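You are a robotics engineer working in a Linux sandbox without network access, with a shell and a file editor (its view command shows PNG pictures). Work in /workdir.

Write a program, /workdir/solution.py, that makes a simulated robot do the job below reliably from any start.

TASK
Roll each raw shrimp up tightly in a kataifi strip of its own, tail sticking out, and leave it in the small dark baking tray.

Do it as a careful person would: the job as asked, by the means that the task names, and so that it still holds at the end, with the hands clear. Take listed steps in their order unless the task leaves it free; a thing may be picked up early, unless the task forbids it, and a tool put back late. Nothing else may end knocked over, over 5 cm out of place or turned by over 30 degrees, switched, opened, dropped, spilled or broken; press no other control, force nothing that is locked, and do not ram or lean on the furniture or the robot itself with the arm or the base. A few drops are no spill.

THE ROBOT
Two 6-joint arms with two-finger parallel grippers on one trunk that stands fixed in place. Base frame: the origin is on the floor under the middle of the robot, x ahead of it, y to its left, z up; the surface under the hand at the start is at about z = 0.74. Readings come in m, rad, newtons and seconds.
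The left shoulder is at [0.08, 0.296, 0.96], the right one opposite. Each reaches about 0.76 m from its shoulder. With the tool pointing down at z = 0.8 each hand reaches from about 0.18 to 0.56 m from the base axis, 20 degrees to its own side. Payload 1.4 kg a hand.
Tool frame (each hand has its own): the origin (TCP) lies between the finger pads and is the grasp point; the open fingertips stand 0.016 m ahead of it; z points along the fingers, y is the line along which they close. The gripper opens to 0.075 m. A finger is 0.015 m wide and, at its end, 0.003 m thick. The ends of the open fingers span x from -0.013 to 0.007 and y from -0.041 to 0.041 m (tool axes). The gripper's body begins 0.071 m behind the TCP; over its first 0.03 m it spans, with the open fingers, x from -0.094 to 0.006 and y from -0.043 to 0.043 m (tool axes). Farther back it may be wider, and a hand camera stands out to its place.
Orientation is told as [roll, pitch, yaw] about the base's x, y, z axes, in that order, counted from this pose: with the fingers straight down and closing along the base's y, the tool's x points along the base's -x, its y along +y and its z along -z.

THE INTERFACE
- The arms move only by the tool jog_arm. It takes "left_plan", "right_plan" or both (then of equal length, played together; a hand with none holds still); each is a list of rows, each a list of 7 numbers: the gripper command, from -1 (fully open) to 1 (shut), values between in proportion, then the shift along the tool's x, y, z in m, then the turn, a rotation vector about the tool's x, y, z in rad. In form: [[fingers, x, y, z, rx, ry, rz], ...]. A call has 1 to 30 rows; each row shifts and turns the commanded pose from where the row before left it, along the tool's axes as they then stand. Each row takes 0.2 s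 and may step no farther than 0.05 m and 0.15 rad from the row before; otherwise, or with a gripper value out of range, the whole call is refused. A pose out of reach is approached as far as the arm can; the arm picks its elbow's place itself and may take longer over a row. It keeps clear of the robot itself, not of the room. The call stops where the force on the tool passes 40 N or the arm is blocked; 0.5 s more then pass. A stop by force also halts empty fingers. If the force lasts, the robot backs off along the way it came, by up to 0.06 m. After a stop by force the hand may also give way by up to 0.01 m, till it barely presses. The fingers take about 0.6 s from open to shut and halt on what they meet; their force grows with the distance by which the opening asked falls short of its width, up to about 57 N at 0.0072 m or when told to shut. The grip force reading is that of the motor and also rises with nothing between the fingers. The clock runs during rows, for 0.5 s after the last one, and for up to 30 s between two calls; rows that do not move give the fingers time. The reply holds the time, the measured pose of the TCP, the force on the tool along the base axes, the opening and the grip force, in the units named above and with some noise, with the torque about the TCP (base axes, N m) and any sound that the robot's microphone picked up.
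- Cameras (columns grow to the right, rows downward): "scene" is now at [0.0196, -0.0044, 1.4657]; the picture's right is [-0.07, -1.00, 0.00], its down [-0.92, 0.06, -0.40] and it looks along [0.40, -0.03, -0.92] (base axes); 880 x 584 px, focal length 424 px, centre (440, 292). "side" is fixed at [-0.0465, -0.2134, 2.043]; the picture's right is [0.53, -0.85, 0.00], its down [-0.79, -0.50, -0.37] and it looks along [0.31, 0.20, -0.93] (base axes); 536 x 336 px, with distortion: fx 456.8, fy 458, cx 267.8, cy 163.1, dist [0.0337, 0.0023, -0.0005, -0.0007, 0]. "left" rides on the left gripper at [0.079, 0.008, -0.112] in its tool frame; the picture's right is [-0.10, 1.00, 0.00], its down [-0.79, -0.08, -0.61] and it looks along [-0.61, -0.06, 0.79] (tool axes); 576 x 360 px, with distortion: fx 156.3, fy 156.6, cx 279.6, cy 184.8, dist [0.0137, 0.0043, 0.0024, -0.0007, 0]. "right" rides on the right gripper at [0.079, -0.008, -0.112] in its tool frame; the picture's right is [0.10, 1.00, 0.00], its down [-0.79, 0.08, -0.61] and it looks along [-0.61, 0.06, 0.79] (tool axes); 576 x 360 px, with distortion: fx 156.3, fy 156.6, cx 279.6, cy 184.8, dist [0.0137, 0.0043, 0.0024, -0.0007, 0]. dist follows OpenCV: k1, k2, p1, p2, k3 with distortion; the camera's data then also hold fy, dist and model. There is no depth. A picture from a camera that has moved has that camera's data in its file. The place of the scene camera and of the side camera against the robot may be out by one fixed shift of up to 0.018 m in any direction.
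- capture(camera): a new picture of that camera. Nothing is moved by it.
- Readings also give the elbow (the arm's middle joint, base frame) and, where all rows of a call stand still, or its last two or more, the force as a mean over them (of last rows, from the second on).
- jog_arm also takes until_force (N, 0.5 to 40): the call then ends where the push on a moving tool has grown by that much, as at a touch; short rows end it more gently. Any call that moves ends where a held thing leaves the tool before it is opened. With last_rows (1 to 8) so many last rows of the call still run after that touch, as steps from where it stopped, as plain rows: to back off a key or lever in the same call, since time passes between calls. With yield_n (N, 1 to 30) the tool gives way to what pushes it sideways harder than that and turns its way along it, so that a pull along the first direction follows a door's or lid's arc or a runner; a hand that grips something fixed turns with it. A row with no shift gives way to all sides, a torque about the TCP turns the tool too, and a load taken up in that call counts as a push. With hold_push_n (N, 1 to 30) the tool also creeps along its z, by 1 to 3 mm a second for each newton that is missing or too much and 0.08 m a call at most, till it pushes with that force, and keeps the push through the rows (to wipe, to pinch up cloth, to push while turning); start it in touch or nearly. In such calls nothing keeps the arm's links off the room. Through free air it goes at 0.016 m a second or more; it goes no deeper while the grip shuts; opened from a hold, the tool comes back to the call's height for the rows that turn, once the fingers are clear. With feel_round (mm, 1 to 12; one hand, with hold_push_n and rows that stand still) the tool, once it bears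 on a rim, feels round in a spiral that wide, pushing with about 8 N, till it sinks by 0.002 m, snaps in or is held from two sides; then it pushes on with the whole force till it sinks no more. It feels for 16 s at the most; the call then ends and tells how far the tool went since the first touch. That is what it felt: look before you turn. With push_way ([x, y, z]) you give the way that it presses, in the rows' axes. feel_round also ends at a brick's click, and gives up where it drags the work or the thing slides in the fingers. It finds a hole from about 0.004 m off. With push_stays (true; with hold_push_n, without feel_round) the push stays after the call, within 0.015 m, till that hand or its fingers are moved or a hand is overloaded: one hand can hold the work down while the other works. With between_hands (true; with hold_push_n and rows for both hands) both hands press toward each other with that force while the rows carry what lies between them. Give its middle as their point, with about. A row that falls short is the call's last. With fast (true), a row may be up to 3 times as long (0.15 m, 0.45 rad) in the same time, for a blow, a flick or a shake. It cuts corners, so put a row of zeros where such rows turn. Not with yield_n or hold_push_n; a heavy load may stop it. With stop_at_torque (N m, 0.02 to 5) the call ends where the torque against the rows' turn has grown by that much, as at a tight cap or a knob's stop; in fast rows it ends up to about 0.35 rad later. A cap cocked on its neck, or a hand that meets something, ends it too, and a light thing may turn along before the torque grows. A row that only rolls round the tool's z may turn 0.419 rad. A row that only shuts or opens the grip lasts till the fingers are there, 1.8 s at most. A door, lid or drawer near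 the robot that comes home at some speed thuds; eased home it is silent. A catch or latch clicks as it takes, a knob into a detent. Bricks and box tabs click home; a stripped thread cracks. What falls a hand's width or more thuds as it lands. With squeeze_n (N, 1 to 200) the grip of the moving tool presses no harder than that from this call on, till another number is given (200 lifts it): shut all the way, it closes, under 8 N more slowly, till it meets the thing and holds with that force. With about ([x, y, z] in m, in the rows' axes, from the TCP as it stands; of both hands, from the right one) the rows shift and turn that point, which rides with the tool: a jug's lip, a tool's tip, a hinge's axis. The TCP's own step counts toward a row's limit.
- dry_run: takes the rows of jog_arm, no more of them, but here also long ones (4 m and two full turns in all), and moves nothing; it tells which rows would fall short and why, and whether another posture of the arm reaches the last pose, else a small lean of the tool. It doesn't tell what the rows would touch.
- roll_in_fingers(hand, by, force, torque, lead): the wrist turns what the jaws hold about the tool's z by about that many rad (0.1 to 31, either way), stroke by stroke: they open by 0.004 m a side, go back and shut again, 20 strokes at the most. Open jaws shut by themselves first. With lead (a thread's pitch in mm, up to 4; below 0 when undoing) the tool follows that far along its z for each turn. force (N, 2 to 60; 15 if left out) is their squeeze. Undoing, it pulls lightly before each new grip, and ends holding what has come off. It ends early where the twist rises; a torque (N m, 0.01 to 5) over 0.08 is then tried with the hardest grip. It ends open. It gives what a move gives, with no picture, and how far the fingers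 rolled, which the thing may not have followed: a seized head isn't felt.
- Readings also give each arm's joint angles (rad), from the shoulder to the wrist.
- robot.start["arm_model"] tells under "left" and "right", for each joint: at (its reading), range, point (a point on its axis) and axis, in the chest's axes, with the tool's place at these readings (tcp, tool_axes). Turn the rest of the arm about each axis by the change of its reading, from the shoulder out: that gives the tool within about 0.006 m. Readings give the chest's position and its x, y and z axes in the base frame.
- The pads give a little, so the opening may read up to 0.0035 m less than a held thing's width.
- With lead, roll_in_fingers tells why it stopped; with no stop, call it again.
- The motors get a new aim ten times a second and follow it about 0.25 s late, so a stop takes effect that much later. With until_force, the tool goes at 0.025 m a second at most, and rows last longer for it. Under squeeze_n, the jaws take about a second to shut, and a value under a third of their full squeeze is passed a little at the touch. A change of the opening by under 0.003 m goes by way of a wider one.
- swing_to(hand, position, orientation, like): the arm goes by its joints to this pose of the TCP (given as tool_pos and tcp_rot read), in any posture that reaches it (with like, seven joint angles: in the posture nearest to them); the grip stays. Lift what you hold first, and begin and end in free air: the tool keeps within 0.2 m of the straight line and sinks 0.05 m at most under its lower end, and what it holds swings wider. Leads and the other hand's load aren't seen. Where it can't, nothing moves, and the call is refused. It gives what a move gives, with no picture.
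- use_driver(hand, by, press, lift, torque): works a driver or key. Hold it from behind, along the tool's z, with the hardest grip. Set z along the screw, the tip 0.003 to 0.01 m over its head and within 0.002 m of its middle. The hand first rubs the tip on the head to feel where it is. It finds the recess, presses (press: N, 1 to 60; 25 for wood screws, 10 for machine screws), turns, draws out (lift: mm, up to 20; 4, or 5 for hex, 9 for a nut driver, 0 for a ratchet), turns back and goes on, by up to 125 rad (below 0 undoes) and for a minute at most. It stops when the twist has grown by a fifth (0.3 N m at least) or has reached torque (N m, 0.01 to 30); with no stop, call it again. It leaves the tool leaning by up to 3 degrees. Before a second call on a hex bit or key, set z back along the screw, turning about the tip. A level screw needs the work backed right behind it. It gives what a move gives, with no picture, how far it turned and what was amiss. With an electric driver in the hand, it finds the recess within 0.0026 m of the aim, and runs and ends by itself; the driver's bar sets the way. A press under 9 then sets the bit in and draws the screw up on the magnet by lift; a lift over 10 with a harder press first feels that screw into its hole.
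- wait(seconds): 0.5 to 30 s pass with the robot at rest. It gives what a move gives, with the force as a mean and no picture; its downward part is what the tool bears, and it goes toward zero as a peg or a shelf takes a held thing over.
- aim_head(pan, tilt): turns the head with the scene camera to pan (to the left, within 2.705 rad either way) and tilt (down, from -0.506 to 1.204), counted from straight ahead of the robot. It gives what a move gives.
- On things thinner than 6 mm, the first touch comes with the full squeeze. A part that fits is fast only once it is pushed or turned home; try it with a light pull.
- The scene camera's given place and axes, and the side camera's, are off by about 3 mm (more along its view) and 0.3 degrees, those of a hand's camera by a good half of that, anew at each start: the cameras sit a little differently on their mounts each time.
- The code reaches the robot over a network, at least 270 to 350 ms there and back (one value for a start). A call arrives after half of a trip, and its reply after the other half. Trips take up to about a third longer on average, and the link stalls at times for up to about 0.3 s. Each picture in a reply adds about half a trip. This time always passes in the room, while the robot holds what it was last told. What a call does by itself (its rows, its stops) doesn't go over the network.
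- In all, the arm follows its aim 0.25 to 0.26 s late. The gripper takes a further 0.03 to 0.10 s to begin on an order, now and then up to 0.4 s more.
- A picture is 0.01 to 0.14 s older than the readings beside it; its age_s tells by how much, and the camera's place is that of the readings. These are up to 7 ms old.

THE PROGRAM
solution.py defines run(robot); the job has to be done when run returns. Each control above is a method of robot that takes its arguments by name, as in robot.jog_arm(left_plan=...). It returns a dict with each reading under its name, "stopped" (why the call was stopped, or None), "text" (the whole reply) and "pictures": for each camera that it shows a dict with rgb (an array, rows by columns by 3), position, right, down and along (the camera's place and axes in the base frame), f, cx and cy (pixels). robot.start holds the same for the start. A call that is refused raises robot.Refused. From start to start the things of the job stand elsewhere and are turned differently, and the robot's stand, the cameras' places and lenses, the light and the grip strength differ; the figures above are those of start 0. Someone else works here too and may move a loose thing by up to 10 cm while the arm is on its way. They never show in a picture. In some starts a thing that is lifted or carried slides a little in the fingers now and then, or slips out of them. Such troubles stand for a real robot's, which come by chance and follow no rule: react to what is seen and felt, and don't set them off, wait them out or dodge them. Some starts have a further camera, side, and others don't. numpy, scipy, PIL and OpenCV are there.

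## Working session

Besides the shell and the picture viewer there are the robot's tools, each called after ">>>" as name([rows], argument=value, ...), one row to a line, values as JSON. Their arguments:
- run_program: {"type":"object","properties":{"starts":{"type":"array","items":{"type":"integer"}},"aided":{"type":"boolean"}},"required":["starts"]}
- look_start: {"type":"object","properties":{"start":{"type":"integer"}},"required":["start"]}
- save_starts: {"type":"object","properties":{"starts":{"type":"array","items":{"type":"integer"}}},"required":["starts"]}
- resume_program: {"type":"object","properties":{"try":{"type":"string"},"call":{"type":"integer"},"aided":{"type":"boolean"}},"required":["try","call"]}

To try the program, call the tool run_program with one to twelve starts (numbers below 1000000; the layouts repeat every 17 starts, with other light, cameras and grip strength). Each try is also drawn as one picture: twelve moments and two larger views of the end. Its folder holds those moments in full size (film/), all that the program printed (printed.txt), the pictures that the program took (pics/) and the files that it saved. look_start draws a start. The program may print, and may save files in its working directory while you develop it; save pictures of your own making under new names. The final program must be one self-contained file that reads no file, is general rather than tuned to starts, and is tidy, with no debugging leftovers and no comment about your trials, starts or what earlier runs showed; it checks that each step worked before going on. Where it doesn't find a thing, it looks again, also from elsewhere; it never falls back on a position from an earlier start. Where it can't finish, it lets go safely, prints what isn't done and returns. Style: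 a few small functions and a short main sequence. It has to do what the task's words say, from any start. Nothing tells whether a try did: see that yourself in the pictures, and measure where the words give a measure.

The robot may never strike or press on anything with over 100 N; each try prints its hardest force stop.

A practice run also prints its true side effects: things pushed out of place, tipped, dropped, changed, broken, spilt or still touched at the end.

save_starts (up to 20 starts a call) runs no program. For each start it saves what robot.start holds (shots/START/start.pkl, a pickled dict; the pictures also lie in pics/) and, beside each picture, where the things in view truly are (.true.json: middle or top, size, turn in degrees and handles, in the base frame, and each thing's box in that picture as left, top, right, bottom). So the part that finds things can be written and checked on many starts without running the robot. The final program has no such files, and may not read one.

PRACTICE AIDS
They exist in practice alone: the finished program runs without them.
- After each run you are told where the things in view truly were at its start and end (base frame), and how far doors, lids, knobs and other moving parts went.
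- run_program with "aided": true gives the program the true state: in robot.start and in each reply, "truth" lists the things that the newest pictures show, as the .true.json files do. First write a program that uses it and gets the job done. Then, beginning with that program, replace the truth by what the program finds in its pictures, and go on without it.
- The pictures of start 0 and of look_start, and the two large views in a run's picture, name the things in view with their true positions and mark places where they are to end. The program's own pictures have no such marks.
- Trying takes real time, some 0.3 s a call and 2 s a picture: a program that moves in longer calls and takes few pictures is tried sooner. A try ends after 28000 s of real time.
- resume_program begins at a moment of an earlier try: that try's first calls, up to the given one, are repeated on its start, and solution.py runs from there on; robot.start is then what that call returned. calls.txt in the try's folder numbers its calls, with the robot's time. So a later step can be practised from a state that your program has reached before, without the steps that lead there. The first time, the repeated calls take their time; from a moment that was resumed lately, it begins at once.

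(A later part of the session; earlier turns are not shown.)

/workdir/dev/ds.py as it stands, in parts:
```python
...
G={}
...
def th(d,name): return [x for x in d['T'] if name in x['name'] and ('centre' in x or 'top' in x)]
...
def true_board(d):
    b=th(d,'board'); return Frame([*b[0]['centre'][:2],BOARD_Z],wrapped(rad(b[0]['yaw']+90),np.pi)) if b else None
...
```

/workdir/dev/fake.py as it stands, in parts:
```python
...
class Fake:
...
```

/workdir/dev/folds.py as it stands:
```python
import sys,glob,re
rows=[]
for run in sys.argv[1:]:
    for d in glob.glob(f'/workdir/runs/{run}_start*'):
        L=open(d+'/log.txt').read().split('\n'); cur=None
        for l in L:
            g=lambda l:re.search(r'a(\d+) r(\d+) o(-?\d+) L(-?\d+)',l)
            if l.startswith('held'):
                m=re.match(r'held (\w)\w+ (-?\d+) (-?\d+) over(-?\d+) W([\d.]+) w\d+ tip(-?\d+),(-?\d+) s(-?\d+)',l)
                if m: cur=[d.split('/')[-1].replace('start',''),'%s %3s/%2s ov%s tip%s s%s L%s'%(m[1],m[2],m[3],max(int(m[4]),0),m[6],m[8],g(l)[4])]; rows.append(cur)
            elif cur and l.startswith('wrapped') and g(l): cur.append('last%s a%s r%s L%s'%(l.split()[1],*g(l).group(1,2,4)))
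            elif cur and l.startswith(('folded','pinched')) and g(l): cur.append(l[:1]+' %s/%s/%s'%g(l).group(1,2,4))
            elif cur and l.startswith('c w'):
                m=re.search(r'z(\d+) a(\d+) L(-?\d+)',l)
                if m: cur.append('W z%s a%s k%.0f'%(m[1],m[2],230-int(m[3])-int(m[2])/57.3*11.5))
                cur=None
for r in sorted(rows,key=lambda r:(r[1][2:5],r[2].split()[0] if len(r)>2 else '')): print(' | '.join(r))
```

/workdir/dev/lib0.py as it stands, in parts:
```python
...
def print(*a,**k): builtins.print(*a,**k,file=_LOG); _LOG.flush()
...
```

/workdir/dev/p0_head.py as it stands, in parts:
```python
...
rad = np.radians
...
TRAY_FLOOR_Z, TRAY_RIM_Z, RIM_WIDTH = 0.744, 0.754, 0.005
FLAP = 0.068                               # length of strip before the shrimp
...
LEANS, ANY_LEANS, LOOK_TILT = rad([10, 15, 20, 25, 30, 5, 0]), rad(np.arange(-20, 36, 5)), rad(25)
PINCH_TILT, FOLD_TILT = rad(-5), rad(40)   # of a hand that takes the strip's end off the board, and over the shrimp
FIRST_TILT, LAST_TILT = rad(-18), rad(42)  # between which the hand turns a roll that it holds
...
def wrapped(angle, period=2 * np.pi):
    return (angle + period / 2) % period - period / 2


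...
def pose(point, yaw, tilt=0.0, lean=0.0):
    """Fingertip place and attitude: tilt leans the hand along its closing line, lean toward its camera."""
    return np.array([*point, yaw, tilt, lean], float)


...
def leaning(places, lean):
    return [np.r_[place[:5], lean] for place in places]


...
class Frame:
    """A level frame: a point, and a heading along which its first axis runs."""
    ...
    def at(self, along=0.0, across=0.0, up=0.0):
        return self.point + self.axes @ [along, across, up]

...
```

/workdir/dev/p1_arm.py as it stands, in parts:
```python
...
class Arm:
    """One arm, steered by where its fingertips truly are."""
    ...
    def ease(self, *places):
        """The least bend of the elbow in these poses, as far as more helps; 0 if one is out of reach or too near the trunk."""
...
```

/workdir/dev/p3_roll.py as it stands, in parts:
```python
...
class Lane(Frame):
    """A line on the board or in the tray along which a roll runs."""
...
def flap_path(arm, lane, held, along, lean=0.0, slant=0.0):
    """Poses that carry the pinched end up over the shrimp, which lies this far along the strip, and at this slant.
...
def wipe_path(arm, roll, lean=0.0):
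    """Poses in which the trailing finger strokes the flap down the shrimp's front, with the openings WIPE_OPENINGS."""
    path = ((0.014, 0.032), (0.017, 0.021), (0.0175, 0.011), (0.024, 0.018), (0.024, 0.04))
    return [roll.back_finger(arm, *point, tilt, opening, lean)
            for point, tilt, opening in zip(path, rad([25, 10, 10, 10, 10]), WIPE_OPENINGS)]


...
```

>>> run_program(starts=[0,1,2,13], aided=true)

```text
start 0: the program ran to its end; ended at 246 s after 127 calls; force stops 0; side effects: kw strip is still touched; picture: runs/049_start0/film.png
truly, at the start (base frame, m): small dark baking tray top [0.34, -0.235, 0.744], turned -90.0 degrees; buttered kataifi strip middle [0.333, 0.093, 0.763], its own corners [[0.219, 0.114, 0.761], [0.218, 0.074, 0.761], [0.449, 0.074, 0.763], [0.449, 0.109, 0.763]], 100% lying open; buttered kataifi strip middle [0.331, -0.037, 0.763], its own corners [[0.216, -0.017, 0.761], [0.217, -0.054, 0.761], [0.445, -0.058, 0.763], [0.448, -0.019, 0.763]], 100% lying open; straightened raw shrimp middle [0.297, 0.328, 0.755], turned -34.0 degrees; straightened raw shrimp middle [0.473, 0.328, 0.75], turned -76.0 degrees; pastry board middle [0.363, 0.027, 0.751], turned -91.0 degrees; blue shrimp dish middle [0.289, 0.304, 0.746], turned -83.0 degrees; small dark baking tray middle [0.34, -0.235, 0.747], turned -90.0 degrees; recipe leaflet middle [0.612, 0.05, 0.873], turned -89.0 degrees
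truly, at the end (base frame, m): small dark baking tray top [0.34, -0.235, 0.744], turned -90.0 degrees; buttered kataifi strip middle [0.312, 0.411, 0.949], its own corners [[0.289, 0.39, 0.9], [0.311, 0.384, 0.918], [0.297, 0.455, 0.912], [0.3, 0.444, 0.902]], 33% lying open; buttered kataifi strip middle [0.337, 0.078, 0.764], its own corners [[0.233, 0.128, 0.763], [0.233, 0.091, 0.763], [0.413, 0.0, 0.763], [0.442, 0.026, 0.763]], 100% lying open; straightened raw shrimp middle [0.297, 0.328, 0.755], turned -34.0 degrees; straightened raw shrimp middle [0.473, 0.328, 0.75], turned -76.0 degrees; small dark baking tray middle [0.34, -0.235, 0.747], turned -90.0 degrees; blue shrimp dish middle [0.289, 0.304, 0.746], turned -83.0 degrees; sealed dough carton middle [0.6, -0.328, 0.765], turned -94.0 degrees; pastry board middle [0.368, 0.067, 0.751], turned -93.0 degrees
Not done: both rolls, since the strip does not slide into place

start 1: the program ran to its end; ended at 251 s after 135 calls; force stops 0; side effects: none; picture: runs/049_start1/film.png
truly, at the start (base frame, m): small dark baking tray top [0.49, -0.285, 0.744], turned -90.0 degrees; buttered kataifi strip middle [0.483, 0.05, 0.763], its own corners [[0.368, 0.068, 0.761], [0.368, 0.028, 0.761], [0.599, 0.034, 0.763], [0.598, 0.07, 0.763]], 100% lying open; buttered kataifi strip middle [0.484, -0.08, 0.763], its own corners [[0.368, -0.062, 0.761], [0.371, -0.099, 0.761], [0.598, -0.097, 0.763], [0.6, -0.058, 0.763]], 100% lying open; straightened raw shrimp middle [0.324, 0.179, 0.75], turned -88.0 degrees; straightened raw shrimp middle [0.537, 0.289, 0.755], turned -134.0 degrees; pastry board middle [0.515, -0.015, 0.751], turned -89.0 degrees; small dark baking tray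 middle [0.49, -0.285, 0.747], turned -90.0 degrees; blue shrimp dish middle [0.536, 0.257, 0.746], turned -112.0 degrees
truly, at the end (base frame, m): small dark baking tray top [0.49, -0.285, 0.744], turned -90.0 degrees; buttered kataifi strip middle [0.515, 0.105, 0.766], its own corners [[0.419, 0.131, 0.763], [0.43, 0.091, 0.763], [0.582, 0.038, 0.763], [0.604, 0.067, 0.763]], 96% lying open; buttered kataifi strip middle [0.487, -0.074, 0.763], its own corners [[0.369, -0.066, 0.762], [0.376, -0.102, 0.763], [0.596, -0.099, 0.763], [0.604, -0.061, 0.763]], 100% lying open; straightened raw shrimp middle [0.324, 0.179, 0.75], turned -88.0 degrees; straightened raw shrimp middle [0.537, 0.289, 0.755], turned -134.0 degrees; small dark baking tray middle [0.49, -0.285, 0.747], turned -90.0 degrees; blue shrimp dish middle [0.536, 0.257, 0.746], turned -112.0 degrees
Not done: both rolls, since the strip does not slide into place

start 2: the program ran to its end; ended at 238 s after 132 calls; force stops 0; side effects: none; picture: runs/049_start2/film.png
truly, at the start (base frame, m): small dark baking tray top [0.49, -0.385, 0.744], turned -90.0 degrees; buttered kataifi strip middle [0.463, -0.051, 0.763], its own corners [[0.349, -0.026, 0.761], [0.347, -0.066, 0.761], [0.577, -0.074, 0.763], [0.579, -0.038, 0.763]], 100% lying open; buttered kataifi strip middle [0.457, -0.181, 0.763], its own corners [[0.342, -0.156, 0.761], [0.342, -0.194, 0.761], [0.569, -0.205, 0.763], [0.573, -0.166, 0.763]], 100% lying open; straightened raw shrimp middle [0.664, 0.167, 0.75], turned -136.0 degrees; straightened raw shrimp middle [0.418, 0.185, 0.755], turned 17.0 degrees; blue shrimp dish middle [0.434, 0.151, 0.746], turned -98.0 degrees; pastry board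 middle [0.491, -0.117, 0.751], turned -93.0 degrees; small dark baking tray middle [0.49, -0.385, 0.747], turned -90.0 degrees
truly, at the end (base frame, m): small dark baking tray top [0.49, -0.385, 0.744], turned -90.0 degrees; buttered kataifi strip middle [0.467, -0.039, 0.764], its own corners [[0.352, -0.02, 0.763], [0.352, -0.06, 0.763], [0.576, -0.068, 0.763], [0.584, -0.033, 0.763]], 100% lying open; buttered kataifi strip middle [0.457, -0.18, 0.763], its own corners [[0.342, -0.156, 0.761], [0.342, -0.193, 0.761], [0.569, -0.204, 0.763], [0.573, -0.165, 0.763]], 100% lying open; straightened raw shrimp middle [0.664, 0.167, 0.75], turned -136.0 degrees; straightened raw shrimp middle [0.418, 0.185, 0.755], turned 17.0 degrees; small dark baking tray middle [0.49, -0.385, 0.747], turned -90.0 degrees; blue shrimp dish middle [0.434, 0.151, 0.746], turned -98.0 degrees; pastry board middle [0.491, -0.117, 0.751], turned -93.0 degrees
Not done: both rolls, since the strip does not slide into place

start 13: the program ran to its end; ended at 199 s after 111 calls; force stops 1, the hardest at 40 N; side effects: kw strip is still touched; picture: runs/049_start13/film.png
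truly, at the start (base frame, m): small dark baking tray top [0.39, -0.185, 0.744], turned -90.0 degrees; buttered kataifi strip middle [0.36, 0.178, 0.763], its own corners [[0.245, 0.201, 0.761], [0.244, 0.161, 0.761], [0.475, 0.157, 0.763], [0.476, 0.192, 0.763]], 100% lying open; buttered kataifi strip middle [0.355, 0.048, 0.763], its own corners [[0.24, 0.071, 0.761], [0.241, 0.034, 0.761], [0.468, 0.025, 0.763], [0.472, 0.064, 0.763]], 100% lying open; straightened raw shrimp middle [0.335, 0.368, 0.756], turned -42.0 degrees; straightened raw shrimp middle [0.426, 0.38, 0.755], turned -85.0 degrees; pastry board middle [0.388, 0.112, 0.751], turned -92.0 degrees; blue shrimp dish middle [0.392, 0.376, 0.746], turned -81.0 degrees; small dark baking tray middle [0.39, -0.185, 0.747], turned -90.0 degrees; recipe leaflet middle [0.65, 0.107, 0.873], turned -88.0 degrees
truly, at the end (base frame, m): small dark baking tray top [0.39, -0.185, 0.744], turned -90.0 degrees; buttered kataifi strip middle [0.324, 0.314, 0.757], its own corners [[0.29, 0.336, 0.759], [0.328, 0.333, 0.756], [0.361, 0.324, 0.747], [0.335, 0.348, 0.746]], 49% lying open; buttered kataifi strip middle [0.323, 0.478, 0.923], its own corners [[0.304, 0.474, 0.842], [0.34, 0.477, 0.847], [0.366, 0.476, 0.909], [0.332, 0.483, 0.892]], 12% lying open; straightened raw shrimp middle [0.335, 0.368, 0.756], turned -42.0 degrees; straightened raw shrimp middle [0.426, 0.38, 0.755], turned -85.0 degrees; blue shrimp dish middle [0.392, 0.376, 0.746], turned -81.0 degrees; small dark baking tray middle [0.39, -0.185, 0.747], turned -90.0 degrees; sealed dough carton middle [0.65, -0.278, 0.765], turned -94.0 degrees; pastry board middle [0.393, 0.124, 0.751], turned -92.0 degrees
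Not done: both rolls, since no strip is to be seen
```

```bash
cd /workdir/runs; for s in 0 1 2 13; do echo == $s; grep -v "^cal" 049_start$s/log.txt | tr '\n' '|' | cut -c1-900; echo; done; sed -n 30,60p 049_start1/calls.log | cut -c1-150
```

```text
== 0
{'cycles': 1, 'ease': 0, 'span': 0.05}|strip [-10. -56.] -0.0|slide left 0.0 felt 1.5 cmd -3.0| F [ -7. -12.  20.]|strip [  0. -39.] -2.0|slide left 0.0 felt 1.6 cmd -1.0| F [ -2. -10.  13.]|strip [  1. -36.] -2.0|slide left 0.0 felt -0.4 cmd -3.0| F [ -1. -10.  15.]|strip [  -3. -170.] -1.0|slide left 0.0 felt 8.5 cmd 3.0| F [  1. -11.  10.]|strip [ 16. -76.] -37.0|slide left 0.0 felt 8.6 cmd 3.0| F [ -2. -12.  14.]|strip [ 20. -78.] -38.0|slide left 0.0 felt 9.0 cmd 3.0| F [  0. -12.  17.]|STUCK the strip does not slide into place|

== 1
{'cycles': 1, 'ease': 0.002, 'span': 0.05}|strip [-10. -56.] -0.0|slide left 5.0 felt 0.5 cmd -2.3| F [-1. -7.  5.]|strip [ -4. -40.] 5.0|slide left 5.0 felt -0.1 cmd -2.3| F [ 1. -8.  7.]|strip [-34. -34.] 18.0|slide left 0.0 felt 0.8 cmd -1.0| F [ 4. -4.  4.]|strip [-40. -34.] 18.0|slide left 0.0 felt 0.4 cmd -5.0| F [-11.  -4.   9.]|strip [  -8. -188.] -0.0|slide left 30.0 felt 3.2 cmd 2.8| F [ 5. -2. -1.]|strip [ -10. -182.] 2.0|slide left 30.0 felt 3.0 cmd 2.8| F [ 4. -2. -2.]|STUCK the strip does not slide into place|

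== 2
{'cycles': 1, 'ease': 0, 'span': 0.035}|strip [-10. -56.] 0.0|slide right 20.0 felt 3.2 cmd 1.6| F [ -7. -13.  11.]|strip [-10. -52.] 1.0|slide right 20.0 felt 2.4 cmd -0.4| F [ -2. -12.  13.]|strip [ -8. -50.] 1.0|slide right 20.0 felt 3.3 cmd 1.6| F [ -6. -13.  12.]|strip [ -8. -48.] 2.0|slide right 20.0 felt 3.2 cmd 1.6| F [ 1. -8. 13.]|strip [ -8. -48.] 1.0|slide right 20.0 felt 3.4 cmd 1.6| F [ 1. -6. 14.]|strip [ -8. -46.] 2.0|slide right 20.0 felt 3.2 cmd 1.6| F [ -6. -11.  12.]|STUCK the strip does not slide into place|

== 13
{'cycles': 1, 'ease': 0.002, 'span': 0.05}|strip [-10. -54.] -0.0|slide left 0.0 felt 1.5 cmd -1.0| F [-4. -8.  9.]|strip [ -3. -34.] -1.0|slide left 0.0 felt 1.1 cmd -5.0| F [ -4. -13.  16.]|strip [  -4. -168.] -1.0|slide left 0.0 felt 5.9 cmd 1.0| F [ 2. -8.  6.]|strip [  -4. -166.] -2.0|STOP left stopped in row 3 (left hand): the force on the tool passed its limit at 40 N (the readings []|slide left 0.0 felt 4.4 cmd 4.4| F [ 2. -1. -1.]|STUCK no strip is to be seen|

86.2 l n13 [480.   46.8 802.9] [-90.  -0.   5.] q [ 34.  58.  54.  63.  85. -53.] F [-5.  3.  0.] w49.9 
87.9 l n4 [479.   44.9 771. ] [-90.  -0.   5.] q [ 34.  60.  56.  58.  85. -53.] F [-2.  1.  1.] w49.9 
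89.3 l n3 [479.   45.1 769.7] [-90.  -0.   5.] q [ 34.  60.  57.  58.  85. -53.] F [1. 1. 0.] w49.9 
90.8 l n3 [477.9  45.1 767.1] [-90.  -0.   5.] q [ 34.  60.  57.  57.  85. -53.] F [2. 1. 1.] w49.9 
92.2 l n3 [478.3  44.9 765.8] [-90.  -0.   5.] q [ 34.  60.  57.  57.  85. -53.] F [-2.  1.  1.] w49.9 
93.7 l n3 [478.4  45.  763.8] [-90.  -0.   5.] q [ 34.  61.  57.  57.  85. -53.] F [ 2. -2.  4.] w50.1 
95.1 l n3 [478.4  45.1 763.6] [-90.  -0.   5.] q [ 34.  61.  58.  57.  85. -53.] F [ 3. -1.  6.] w50.1 
96.5 l n3 [478.6  45.7 763.1] [-90.  -0.   5.] q [ 34.  61.  58.  56.  86. -53.] F [ 2. -4.  9.] w50.1 
99.7 l n11 [489.5  81.5 764.5] [-91.  -0.  10.] q [ 28.  55.  68.  50.  81. -59.] F [-1. -7.  5.] w49.8 
101.3 l n4 [487.5 100.8 789.4] [-90.   1.   5.] q [ 28.  54.  64.  58.  85. -59.] F [ 0. -1. -2.] w49.9 
103.2 l n5 [486.1 102.1 830.7] [-90.   0.   5.] q [ 28.  50.  61.  64.  85. -59.] F [ 2. -1. -2.] w49.9 
106.8 l n13 [309.  322.4 982.1] [ 0. -0. -0.] q [-4.  4. 96. 78. 90. -1.] F [4. 0. 1.] w49.9 
114.1 l n20 [485.3  61.7 804.7] [-85.  -1.   5.] q [ 32.  57.  55.  62.  86. -49.] F [-2.  1.  1.] w49.9 
115.8 l n4 [483.8  61.5 771.1] [-85.  -0.   5.] q [ 32.  59.  58.  57.  86. -49.] F [-3.  2.  0.] w49.9 
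117.2 l n3 [484.4  61.2 767.9] [-85.   0.   5.] q [ 32.  60.  58.  57.  86. -49.] F [-6.  3. -0.] w49.9 
118.7 l n3 [484.7  61.3 767.6] [-85.   0.   5.] q [ 32.  60.  57.  57.  86. -49.] F [-6.  4.  2.] w49.9 
120.1 l n3 [484.5  62.  765.4] [-85.   0.   5.] q [ 32.  60.  58.  57.  86. -49.] F [-6.  3.  1.] w49.9 
121.6 l n3 [484.7  61.8 764.1] [-85.  -0.   5.] q [ 32.  60.  58.  56.  86. -49.] F [ 2. -2.  6.] w49.9 
123.0 l n3 [484.6  61.6 763.7] [-85.  -0.   5.] q [ 32.  60.  58.  56.  86. -49.] F [ 3. -2.  7.] w49.9 
124.5 l n3 [484.8  62.  762.5] [-85.  -0.   5.] q [ 32.  61.  58.  56.  86. -49.] F [-4.  2. 10.] w49.9 
127.1 l n9 [490.6  82.7 764.1] [-90.   0.  10.] q [ 28.  56.  66.  51.  81. -59.] F [ 1. -8.  7.] w49.7 
128.8 l n4 [489.9  99.5 791. ] [-90.   0.   6.] q [ 28.  54.  64.  58.  84. -59.] F [-2.  1. -2.] w49.9 
130.6 l n5 [488.  101.9 829.8] [-90.   0.   5.] q [ 28.  51.  60.  65.  85. -59.] F [-0. -0. -2.] w49.9 
134.1 l n13 [308.7 321.6 982.4] [ 0. -1. -0.] q [-4.  3. 96. 78. 90. -1.] F [2. 1. 0.] w49.9 
139.9 l n12 [455.8  69.7 801.1] [-72.  -1.   0.] q [ 34.  55.  61.  62.  90. -34.] F [-6.  4.  1.] w49.9 
141.5 l n4 [455.8  68.5 770.5] [-72.  -0.  -0.] q [ 34.  58.  62.  58.  90. -34.] F [-4.  4. -0.] w49.9 
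143.0 l n3 [456.3  68.8 770.1] [-72.  -0.  -0.] q [ 34.  58.  62.  58.  90. -34.] F [ 1. -0.  1.] w49.9 
144.4 l n3 [456.5  68.  768.8] [-72.  -0.  -0.] q [ 34.  58.  62.  57.  90. -35.] F [-2.  1.  1.] w49.9 
145.9 l n3 [456.9  68.2 764.8] [-72.  -0.  -0.] q [ 34.  58.  62.  57.  90. -34.] F [ 1. -0.  1.] w49.9 
147.3 l n3 [456.   67.9 763.2] [-72.  -0.  -0.] q [ 34.  58.  63.  56.  90. -34.] F [ 4. -3.  6.] w50.1 
148.8 l n3 [456.2  69.1 762.8] [-72.  -0.  -0.] q [ 34.  58.  63.  56.  90. -34.] F [ 5. -4.  7.] w50.1 
```

View /workdir/runs/049_start1/film.png

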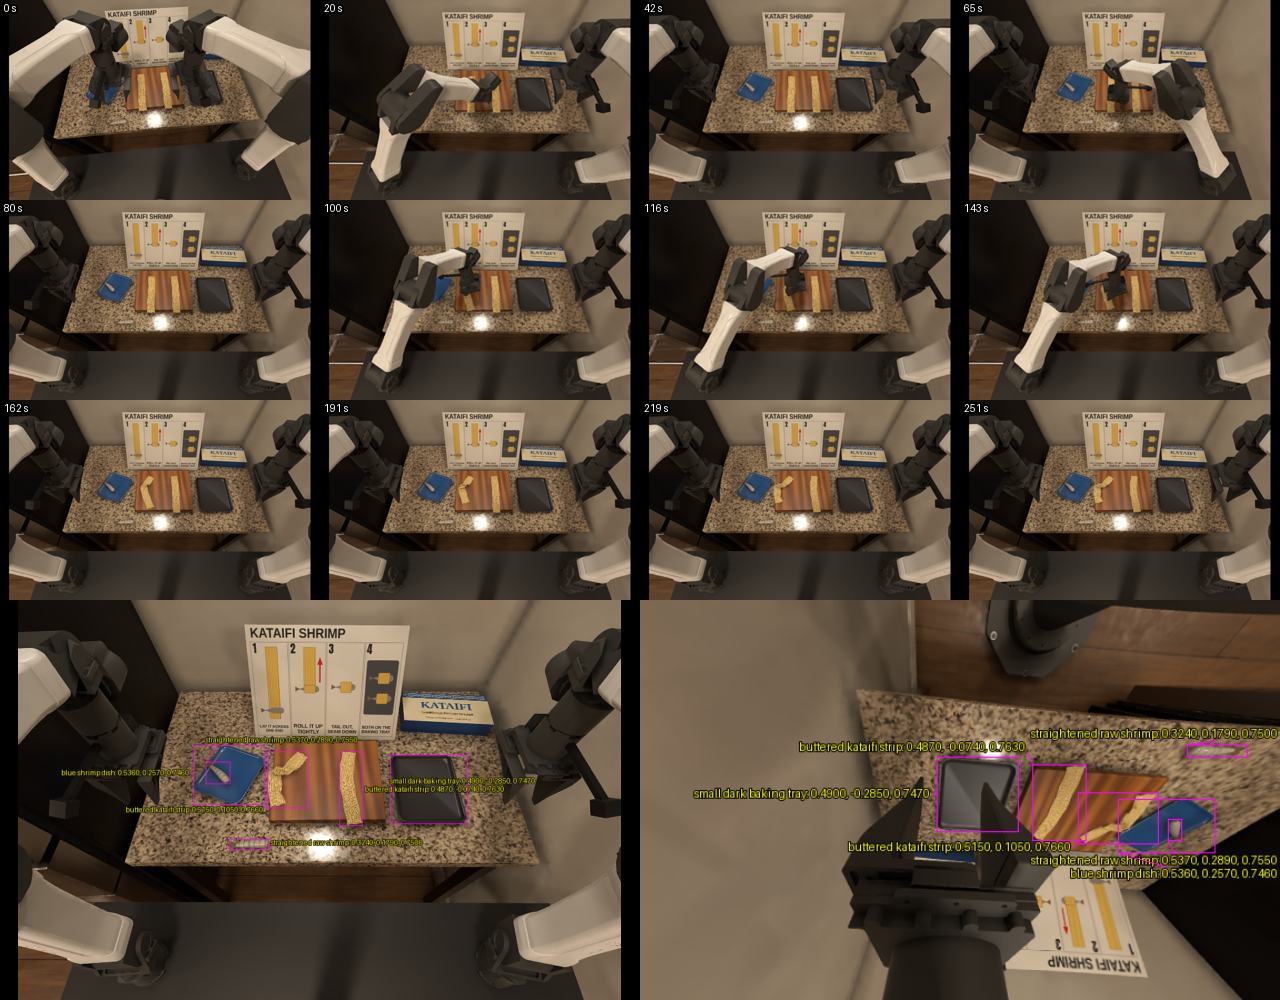

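```bash
cd /workdir/dev; python3 folds.py 047 048 | cut -c1-170
```

```text
047_13 | l  -5/10 ov0 tip30 s73 L166
047_20 | l  -5/ 5 ov0 tip9 s78 L164
047_5 | r  -5/20 ov0 tip10 s71 L163
048_26 | l  -5/10 ov0 tip9 s73 L161
048_26 | l  -5/10 ov0 tip10 s67 L163
048_26 | l  -5/10 ov0 tip18 s65 L164
048_26 | l  -5/10 ov0 tip5 s27 L196 | W z17 a151 k195
047_9 | r  -5/ 5 ov0 tip9 s67 L162 | last40 a208 r34 L162 | f 292/16/162 | p 294/14/155 | W z13 a318 k15
047_9 | l  -5/10 ov0 tip9 s50 L169 | last40 a119 r54 L101 | f 115/114/90 | W z18 a142 k194
047_17 | r  -5/ 5 ov0 tip9 s79 L161 | last40 a209 r26 L160 | f 237/11/160 | p 252/11/163 | W z13 a306 k13
047_17 | l  -5/ 5 ov0 tip11 s73 L162 | last40 a185 r32 L159 | f 263/22/162 | p 268/14/159 | p 280/12/158 | W z13 a282 k33
047_13 | l  -5/10 ov0 tip2 s82 L154 | last40 a125 r25 L138 | f 94/35/98 | p 97/41/98 | p 99/36/98 | p 97/30/85 | p 99/33/84
047_13 | l  -5/ 5 ov0 tip9 s68 L161 | last40 a198 r30 L162 | f 286/19/162 | p 300/14/157 | p 285/11/138 | W z17 a314 k32
047_8 | r  -5/ 5 ov0 tip7 s73 L164 | last40 a197 r20 L165 | f 180/9/165 | p 182/22/168 | W z12 a266 k20
047_8 | r  -5/14 ov0 tip9 s76 L163 | last40 a201 r33 L162 | f 282/20/163 | p 300/16/155 | p 292/17/161 | W z13 a304 k20
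047_27 | r  -5/ 5 ov0 tip10 s82 L160 | last40 a209 r33 L161 | f 275/17/161 | p 282/14/158 | W z15 a338 k14
047_27 | l  -5/ 5 ov0 tip11 s80 L161 | last40 a204 r23 L161 | f 278/15/160 | p 281/13/159 | p 282/14/157 | W z18 a341 k14
047_20 | r  -5/ 5 ov0 tip8 s77 L163 | last40 a206 r33 L161 | f 283/18/163 | p 297/14/158 | W z15 a348 k10
047_20 | l  -5/ 5 ov0 tip10 s76 L164 | last40 a210 r28 L164 | f 261/16/164 | p 265/12/165 | p 285/12/150 | W z13 a313 k15
047_5 | r  -5/ 5 ov0 tip11 s67 L163 | last40 a205 r31 L163 | f 280/17/162 | p 282/15/163 | W z12 a307 k17
047_5 | r  -5/20 ov0 tip10 s70 L163 | last40 a199 r37 L162 | f 300/21/154 | p 299/20/154 | p 290/19/155 | W z12 a304 k21
047_21 | r  -5/ 5 ov0 tip10 s66 L163 | last40 a198 r28 L163 | f 270/16/162 | p 278/11/162 | W z11 a285 k18
047_21 | l  -5/ 5 ov0 tip8 s66 L161 | last40 a199 r33 L160 | f 273/19/160 | p 289/14/155 | p 284/12/144 | W z19 a337 k17
048_51 | r  -5/ 5 ov0 tip10 s79 L159 | last40 a207 r32 L157 | f 284/15/159 | p 295/15/158 | W z12 a319 k16
048_51 | l  -5/ 5 ov0 tip8 s76 L163 | last40 a208 r24 L162 | f 268/15/162 | p 274/13/158 | p 270/13/154 | W z13 a307 k19
048_34 | r  -5/ 5 ov0 tip8 s67 L160 | last40 a203 r30 L159 | f 267/20/160 | p 274/14/156 | W z13 a292 k21
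048_34 | l  -5/ 5 ov0 tip9 s68 L160 | last40 a190 r38 L160 | f 286/18/160 | p 301/14/158 | p 304/14/156 | W z12 a308 k18
048_30 | l  -5/10 ov0 tip8 s86 L160 | last40 a191 r33 L160 | f 221/17/160 | p 216/13/161
048_30 | l  -5/ 5 ov0 tip9 s77 L162 | last40 a193 r32 L161 | f 131/18/161 | p 140/18/169
048_26 | r  -5/ 5 ov0 tip11 s66 L161 | last40 a207 r38 L159 | f 286/19/161 | p 304/15/157 | W z13 a317 k12
048_26 | l  -5/10 ov0 tip62 s71 L161 | last40 a83 r63 L161 | f 84/62/162
048_25 | r  -5/ 5 ov0 tip9 s63 L163 | last40 a213 r29 L163 | f 275/16/163 | p 283/13/160 | W z14 a337 k11
048_25 | r  -5/14 ov0 tip9 s63 L166 | last40 a200 r30 L165 | f 275/19/166 | p 292/13/161 | p 289/15/162 | W z14 a320 k17
048_40 | r -35/ 5 ov17 tip16 s68 L163 | last20 a183 r51 L150 | f 246/16/150 | p 255/12/151 | p 231/10/154 | W z14 a270 k30
048_36 | r -40/ 5 ov0 tip-16 s20 L160
048_36 | r -40/ 5 ov0 tip-13 s23 L160
048_36 | r -40/ 5 ov0 tip-9 s27 L160
048_36 | r -40/ 5 ov0 tip-10 s26 L160 | W z14 a115 k196
047_19 | l -40/ 5 ov20 tip17 s70 L159 | last0 a181 r52 L157 | f 283/28/150 | p 282/24/145 | p 284/27/141 | W z15 a302 k34
047_24 | l -40/ 5 ov16 tip13 s63 L160 | last10 a187 r54 L154 | f 261/25/159 | p 289/26/151 | p 291/26/135 | W z17 a307 k35
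047_18 | r -40/ 5 ov14 tip9 s68 L162 | last10 a187 r44 L158 | f 272/19/162 | p 282/15/156 | W z13 a318 k17
047_18 | l -40/ 5 ov18 tip14 s70 L166 | last10 a183 r47 L162 | f 284/19/163 | p 299/17/160 | p 318/13/147 | W z15 a335 k21
048_36 | r -40/ 5 ov16 tip17 s64 L146 | last10 a172 r52 L134 | f 321/14/160
048_35 | r -40/ 5 ov17 tip14 s82 L160 | last10 a187 r46 L158 | f 295/19/159 | p 293/17/155 | W z12 a297 k25
048_35 | l -40/ 5 ov18 tip17 s79 L164 | last10 a181 r47 L162 | f 208/13/166 | p 231/13/166 | p 235/15/152 | W z16 a281 k25
047_24 | r -40/ 5 ov19 tip16 s67 L158 | last20 a190 r46 L157 | f 288/19/158 | p 301/17/154 | W z15 a317 k18
047_19 | r -40/ 5 ov18 tip14 s67 L159 | last20 a189 r40 L159 | f 259/19/159 | p 290/18/160 | W z14 a312 k14
048_28 | r -40/ 5 ov18 tip15 s70 L158 | last20 a194 r47 L156 | f 291/24/158 | p 296/21/153 | W z12 a320 k21
048_28 | r -40/ 5 ov16 tip18 s59 L167 | last20 a193 r46 L163 | f 284/22/167 | p 295/19/159 | p 298/17/147 | W z11 a292 k25
048_36 | r -40/ 5 ov19 tip16 s65 L160 | last20 a185 r49 L155 | f 274/20/155 | p 288/13/152 | W z12 a328 k15
048_29 | l -40/ 5 ov20 tip15 s69 L161 | last20 a195 r49 L159 | f 291/18/160 | p 295/18/158 | W z12 a326 k17
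048_29 | l -40/ 5 ov19 tip17 s68 L161 | last20 a193 r49 L159 | f 290/26/161 | p 298/20/153 | p 231/17/146 | W z22 a298 k36
048_32 | l -40/ 5 ov18 tip16 s65 L163 | last20 a193 r50 L159 | f 290/22/162 | p 296/17/158 | p 279/16/146 | W z14 a340 k19
048_41 | r -40/10 ov14 tip14 s61 L160 | last20 a191 r48 L157 | f 290/20/159 | p 282/16/152 | p 290/16/141 | W z15 a310 k22
047_6 | r -40/10 ov20 tip16 s68 L165 | last29 a207 r42 L166 | f 294/25/166 | p 295/21/158 | W z17 a323 k16
047_6 | r -40/25 ov15 tip14 s68 L162 | last29 a202 r48 L158 | f 287/22/161 | p 294/19/158 | p 260/11/141 | W z12 a220 k58
048_40 | r -40/ 5 ov19 tip17 s66 L166 | last29 a193 r45 L152 | f 290/21/152 | p 296/20/150 | W z17 a329 k28
048_32 | r -40/10 ov18 tip16 s64 L162 | last29 a202 r42 L157 | f 287/25/156 | p 295/22/153 | W z14 a311 k24
048_41 | r -40/10 ov19 tip15 s61 L163 | last29 a199 r40 L162 | f 289/26/153 | p 289/26/149 | W z17 a303 k32
```

```bash
cd /workdir/dev; cat > reach6.py <<'E'
from ds import *
from fake import Fake
import ds
G['EASY_ELBOW']=rad(99)
def hand(self, arm, along=0.0, up=0.0, tilt=0.0, depth=0.0, across=0.0, lean=LEANS[0]):
    point = self.at(along - depth * np.sin(tilt), across, up - depth * np.cos(tilt))
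    return pose(point, wrapped(self.yaw + arm.side * np.pi / 2), -arm.side * tilt, lean)
Lane.hand=hand
def e(a,places,leans): return '/'.join('%.0f'%np.degrees(a.ease(*leaning(places,rad(l)))) for l in leans)
for n in range(17):
    r=Fake(n); L,R=Arm(r,'left'),Arm(r,'right'); d={'T':r.start['truth']}; b=true_board(d)
    tr=th(d,'tray')[0]; tr=np.array(tr.get('centre',tr.get('top'))); tr[2]=TRAY_FLOOR_Z
    out=[]
    for ac in (-0.065,0.065):
        near=Lane(b.at(-0.147,ac),b.yaw+np.pi)
        sc=max(a.ease(near.hand(a,-0.005,0,rad(t),lean=rad(l))) for a in (L,R) for t in (30,) for l in (0,5,10,20))
        al=0.083 if not sc else min(0.083,max(-0.03,0.43-b.point[0]))
        ln=Lane(b.at(al,ac),b.yaw+np.pi); roll=Lane(ln.at(FLAP),ln.yaw)
        f=['%s%s'%(a.name[0].upper(),e(a,[ln.hand(a,0,0,PINCH_TILT),*flap_path(a,ln,0.01,FLAP)[::3],*wipe_path(a,roll)[:3]],(5,15,25))) for a in (L,R)]
        f=max(f,key=lambda x:int(x.split('/')[1])+int(x.split('/')[2]))
        out.append('d%.0f %s c%s'%(1000*(0.083-al),f,e(R,[roll.hand(R,-0.024,0,rad(-10)),roll.hand(R,0.03,0.187,rad(20))],(10,20,30))))
    for yaw in (np.pi,0):
        w=Lane(Frame(tr,yaw).at(-0.102),yaw)
        out.append(e(R,[w.hand(R, 0.0, 0.02, FIRST_TILT), w.hand(R, 0.015, 0.013, LAST_TILT), w.hand(R, 0.06, 0.013, LAST_TILT)],(0,10,20,30)))
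    print(n,(b.point[:2]*100).round(),(tr[:2]*100).round(),' | '.join(out))
E
sed -i "s/^code(/G['V']=lambda n,d:d\ncode(/" ds.py; python3 reach6.py
```

```text
0 [36.  3.] [ 34. -24.] d0 R58/71/81 c74/84/93 | d0 L71/80/87 c0/44/65 | 70/73/75/76 | 0/0/0/0
1 [52. -2.] [ 49. -28.] d113 R49/61/70 c67/76/83 | d113 L38/56/67 c0/40/60 | 0/0/0/0 | 0/0/0/0
2 [ 49. -12.] [ 49. -38.] d113 R82/88/92 c92/97/99 | d113 R52/66/77 c69/80/89 | 0/0/0/0 | 0/0/0/0
3 [36.  3.] [ 39. -24.] d0 R64/77/87 c78/89/99 | d0 L72/80/86 c0/48/69 | 0/44/47/49 | 77/0/0/0
4 [37.  0.] [ 39. -28.] d0 R63/74/84 c77/87/95 | d0 L60/70/78 c0/51/69 | 45/46/46/46 | 77/76/0/0
5 [40. -5.] [ 44. -34.] d0 R68/78/87 c81/90/98 | d54 R38/62/77 c61/77/91 | 0/0/0/0 | 0/0/0/0
6 [42. -8.] [ 44. -34.] d70 R86/92/96 c96/99/99 | d70 R57/70/81 c72/84/93 | 0/0/0/0 | 0/0/0/0
7 [46. -8.] [ 49. -38.] d113 R88/95/99 c98/99/99 | d113 R52/69/81 c70/83/93 | 0/0/0/0 | 0/0/0/0
8 [40. -7.] [ 39. -34.] d0 R63/70/76 c77/82/86 | d0 R0/39/56 c45/61/73 | 48/45/0/0 | 74/75/76/77
9 [40. -7.] [ 39. -34.] d0 R62/70/76 c76/82/87 | d0 R0/34/54 c40/59/72 | 48/46/0/0 | 74/75/76/77
10 [35. -5.] [ 39. -34.] d0 R79/85/90 c90/95/99 | d0 L57/72/84 c63/75/86 | 48/45/0/0 | 74/75/76/77
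11 [43. -6.] [ 44. -34.] d83 R80/85/88 c91/94/97 | d83 L58/75/88 c71/81/89 | 0/0/0/0 | 0/0/0/0
12 [44. 11.] [ 44. -18.] d96 L67/78/86 c54/71/84 | d96 L91/95/99 c0/0/34 | 0/0/0/0 | 0/0/0/0
13 [39. 11.] [ 39. -18.] d0 L47/61/71 c0/54/70 | d0 L76/80/83 c0/0/0 | 0/35/44/50 | 74/0/0/0
14 [36. -3.] [ 39. -34.] d0 R70/78/84 c82/89/95 | d0 L61/74/85 c49/65/78 | 48/45/0/0 | 74/75/76/77
15 [46. -1.] [ 49. -28.] d110 R75/83/90 c87/94/99 | d110 L69/80/89 c51/68/81 | 0/0/0/0 | 0/0/0/0
16 [33. -1.] [ 34. -28.] d0 R82/91/99 c93/99/99 | d0 L77/86/94 c57/74/87 | 74/75/75/74 | 0/0/0/0
```

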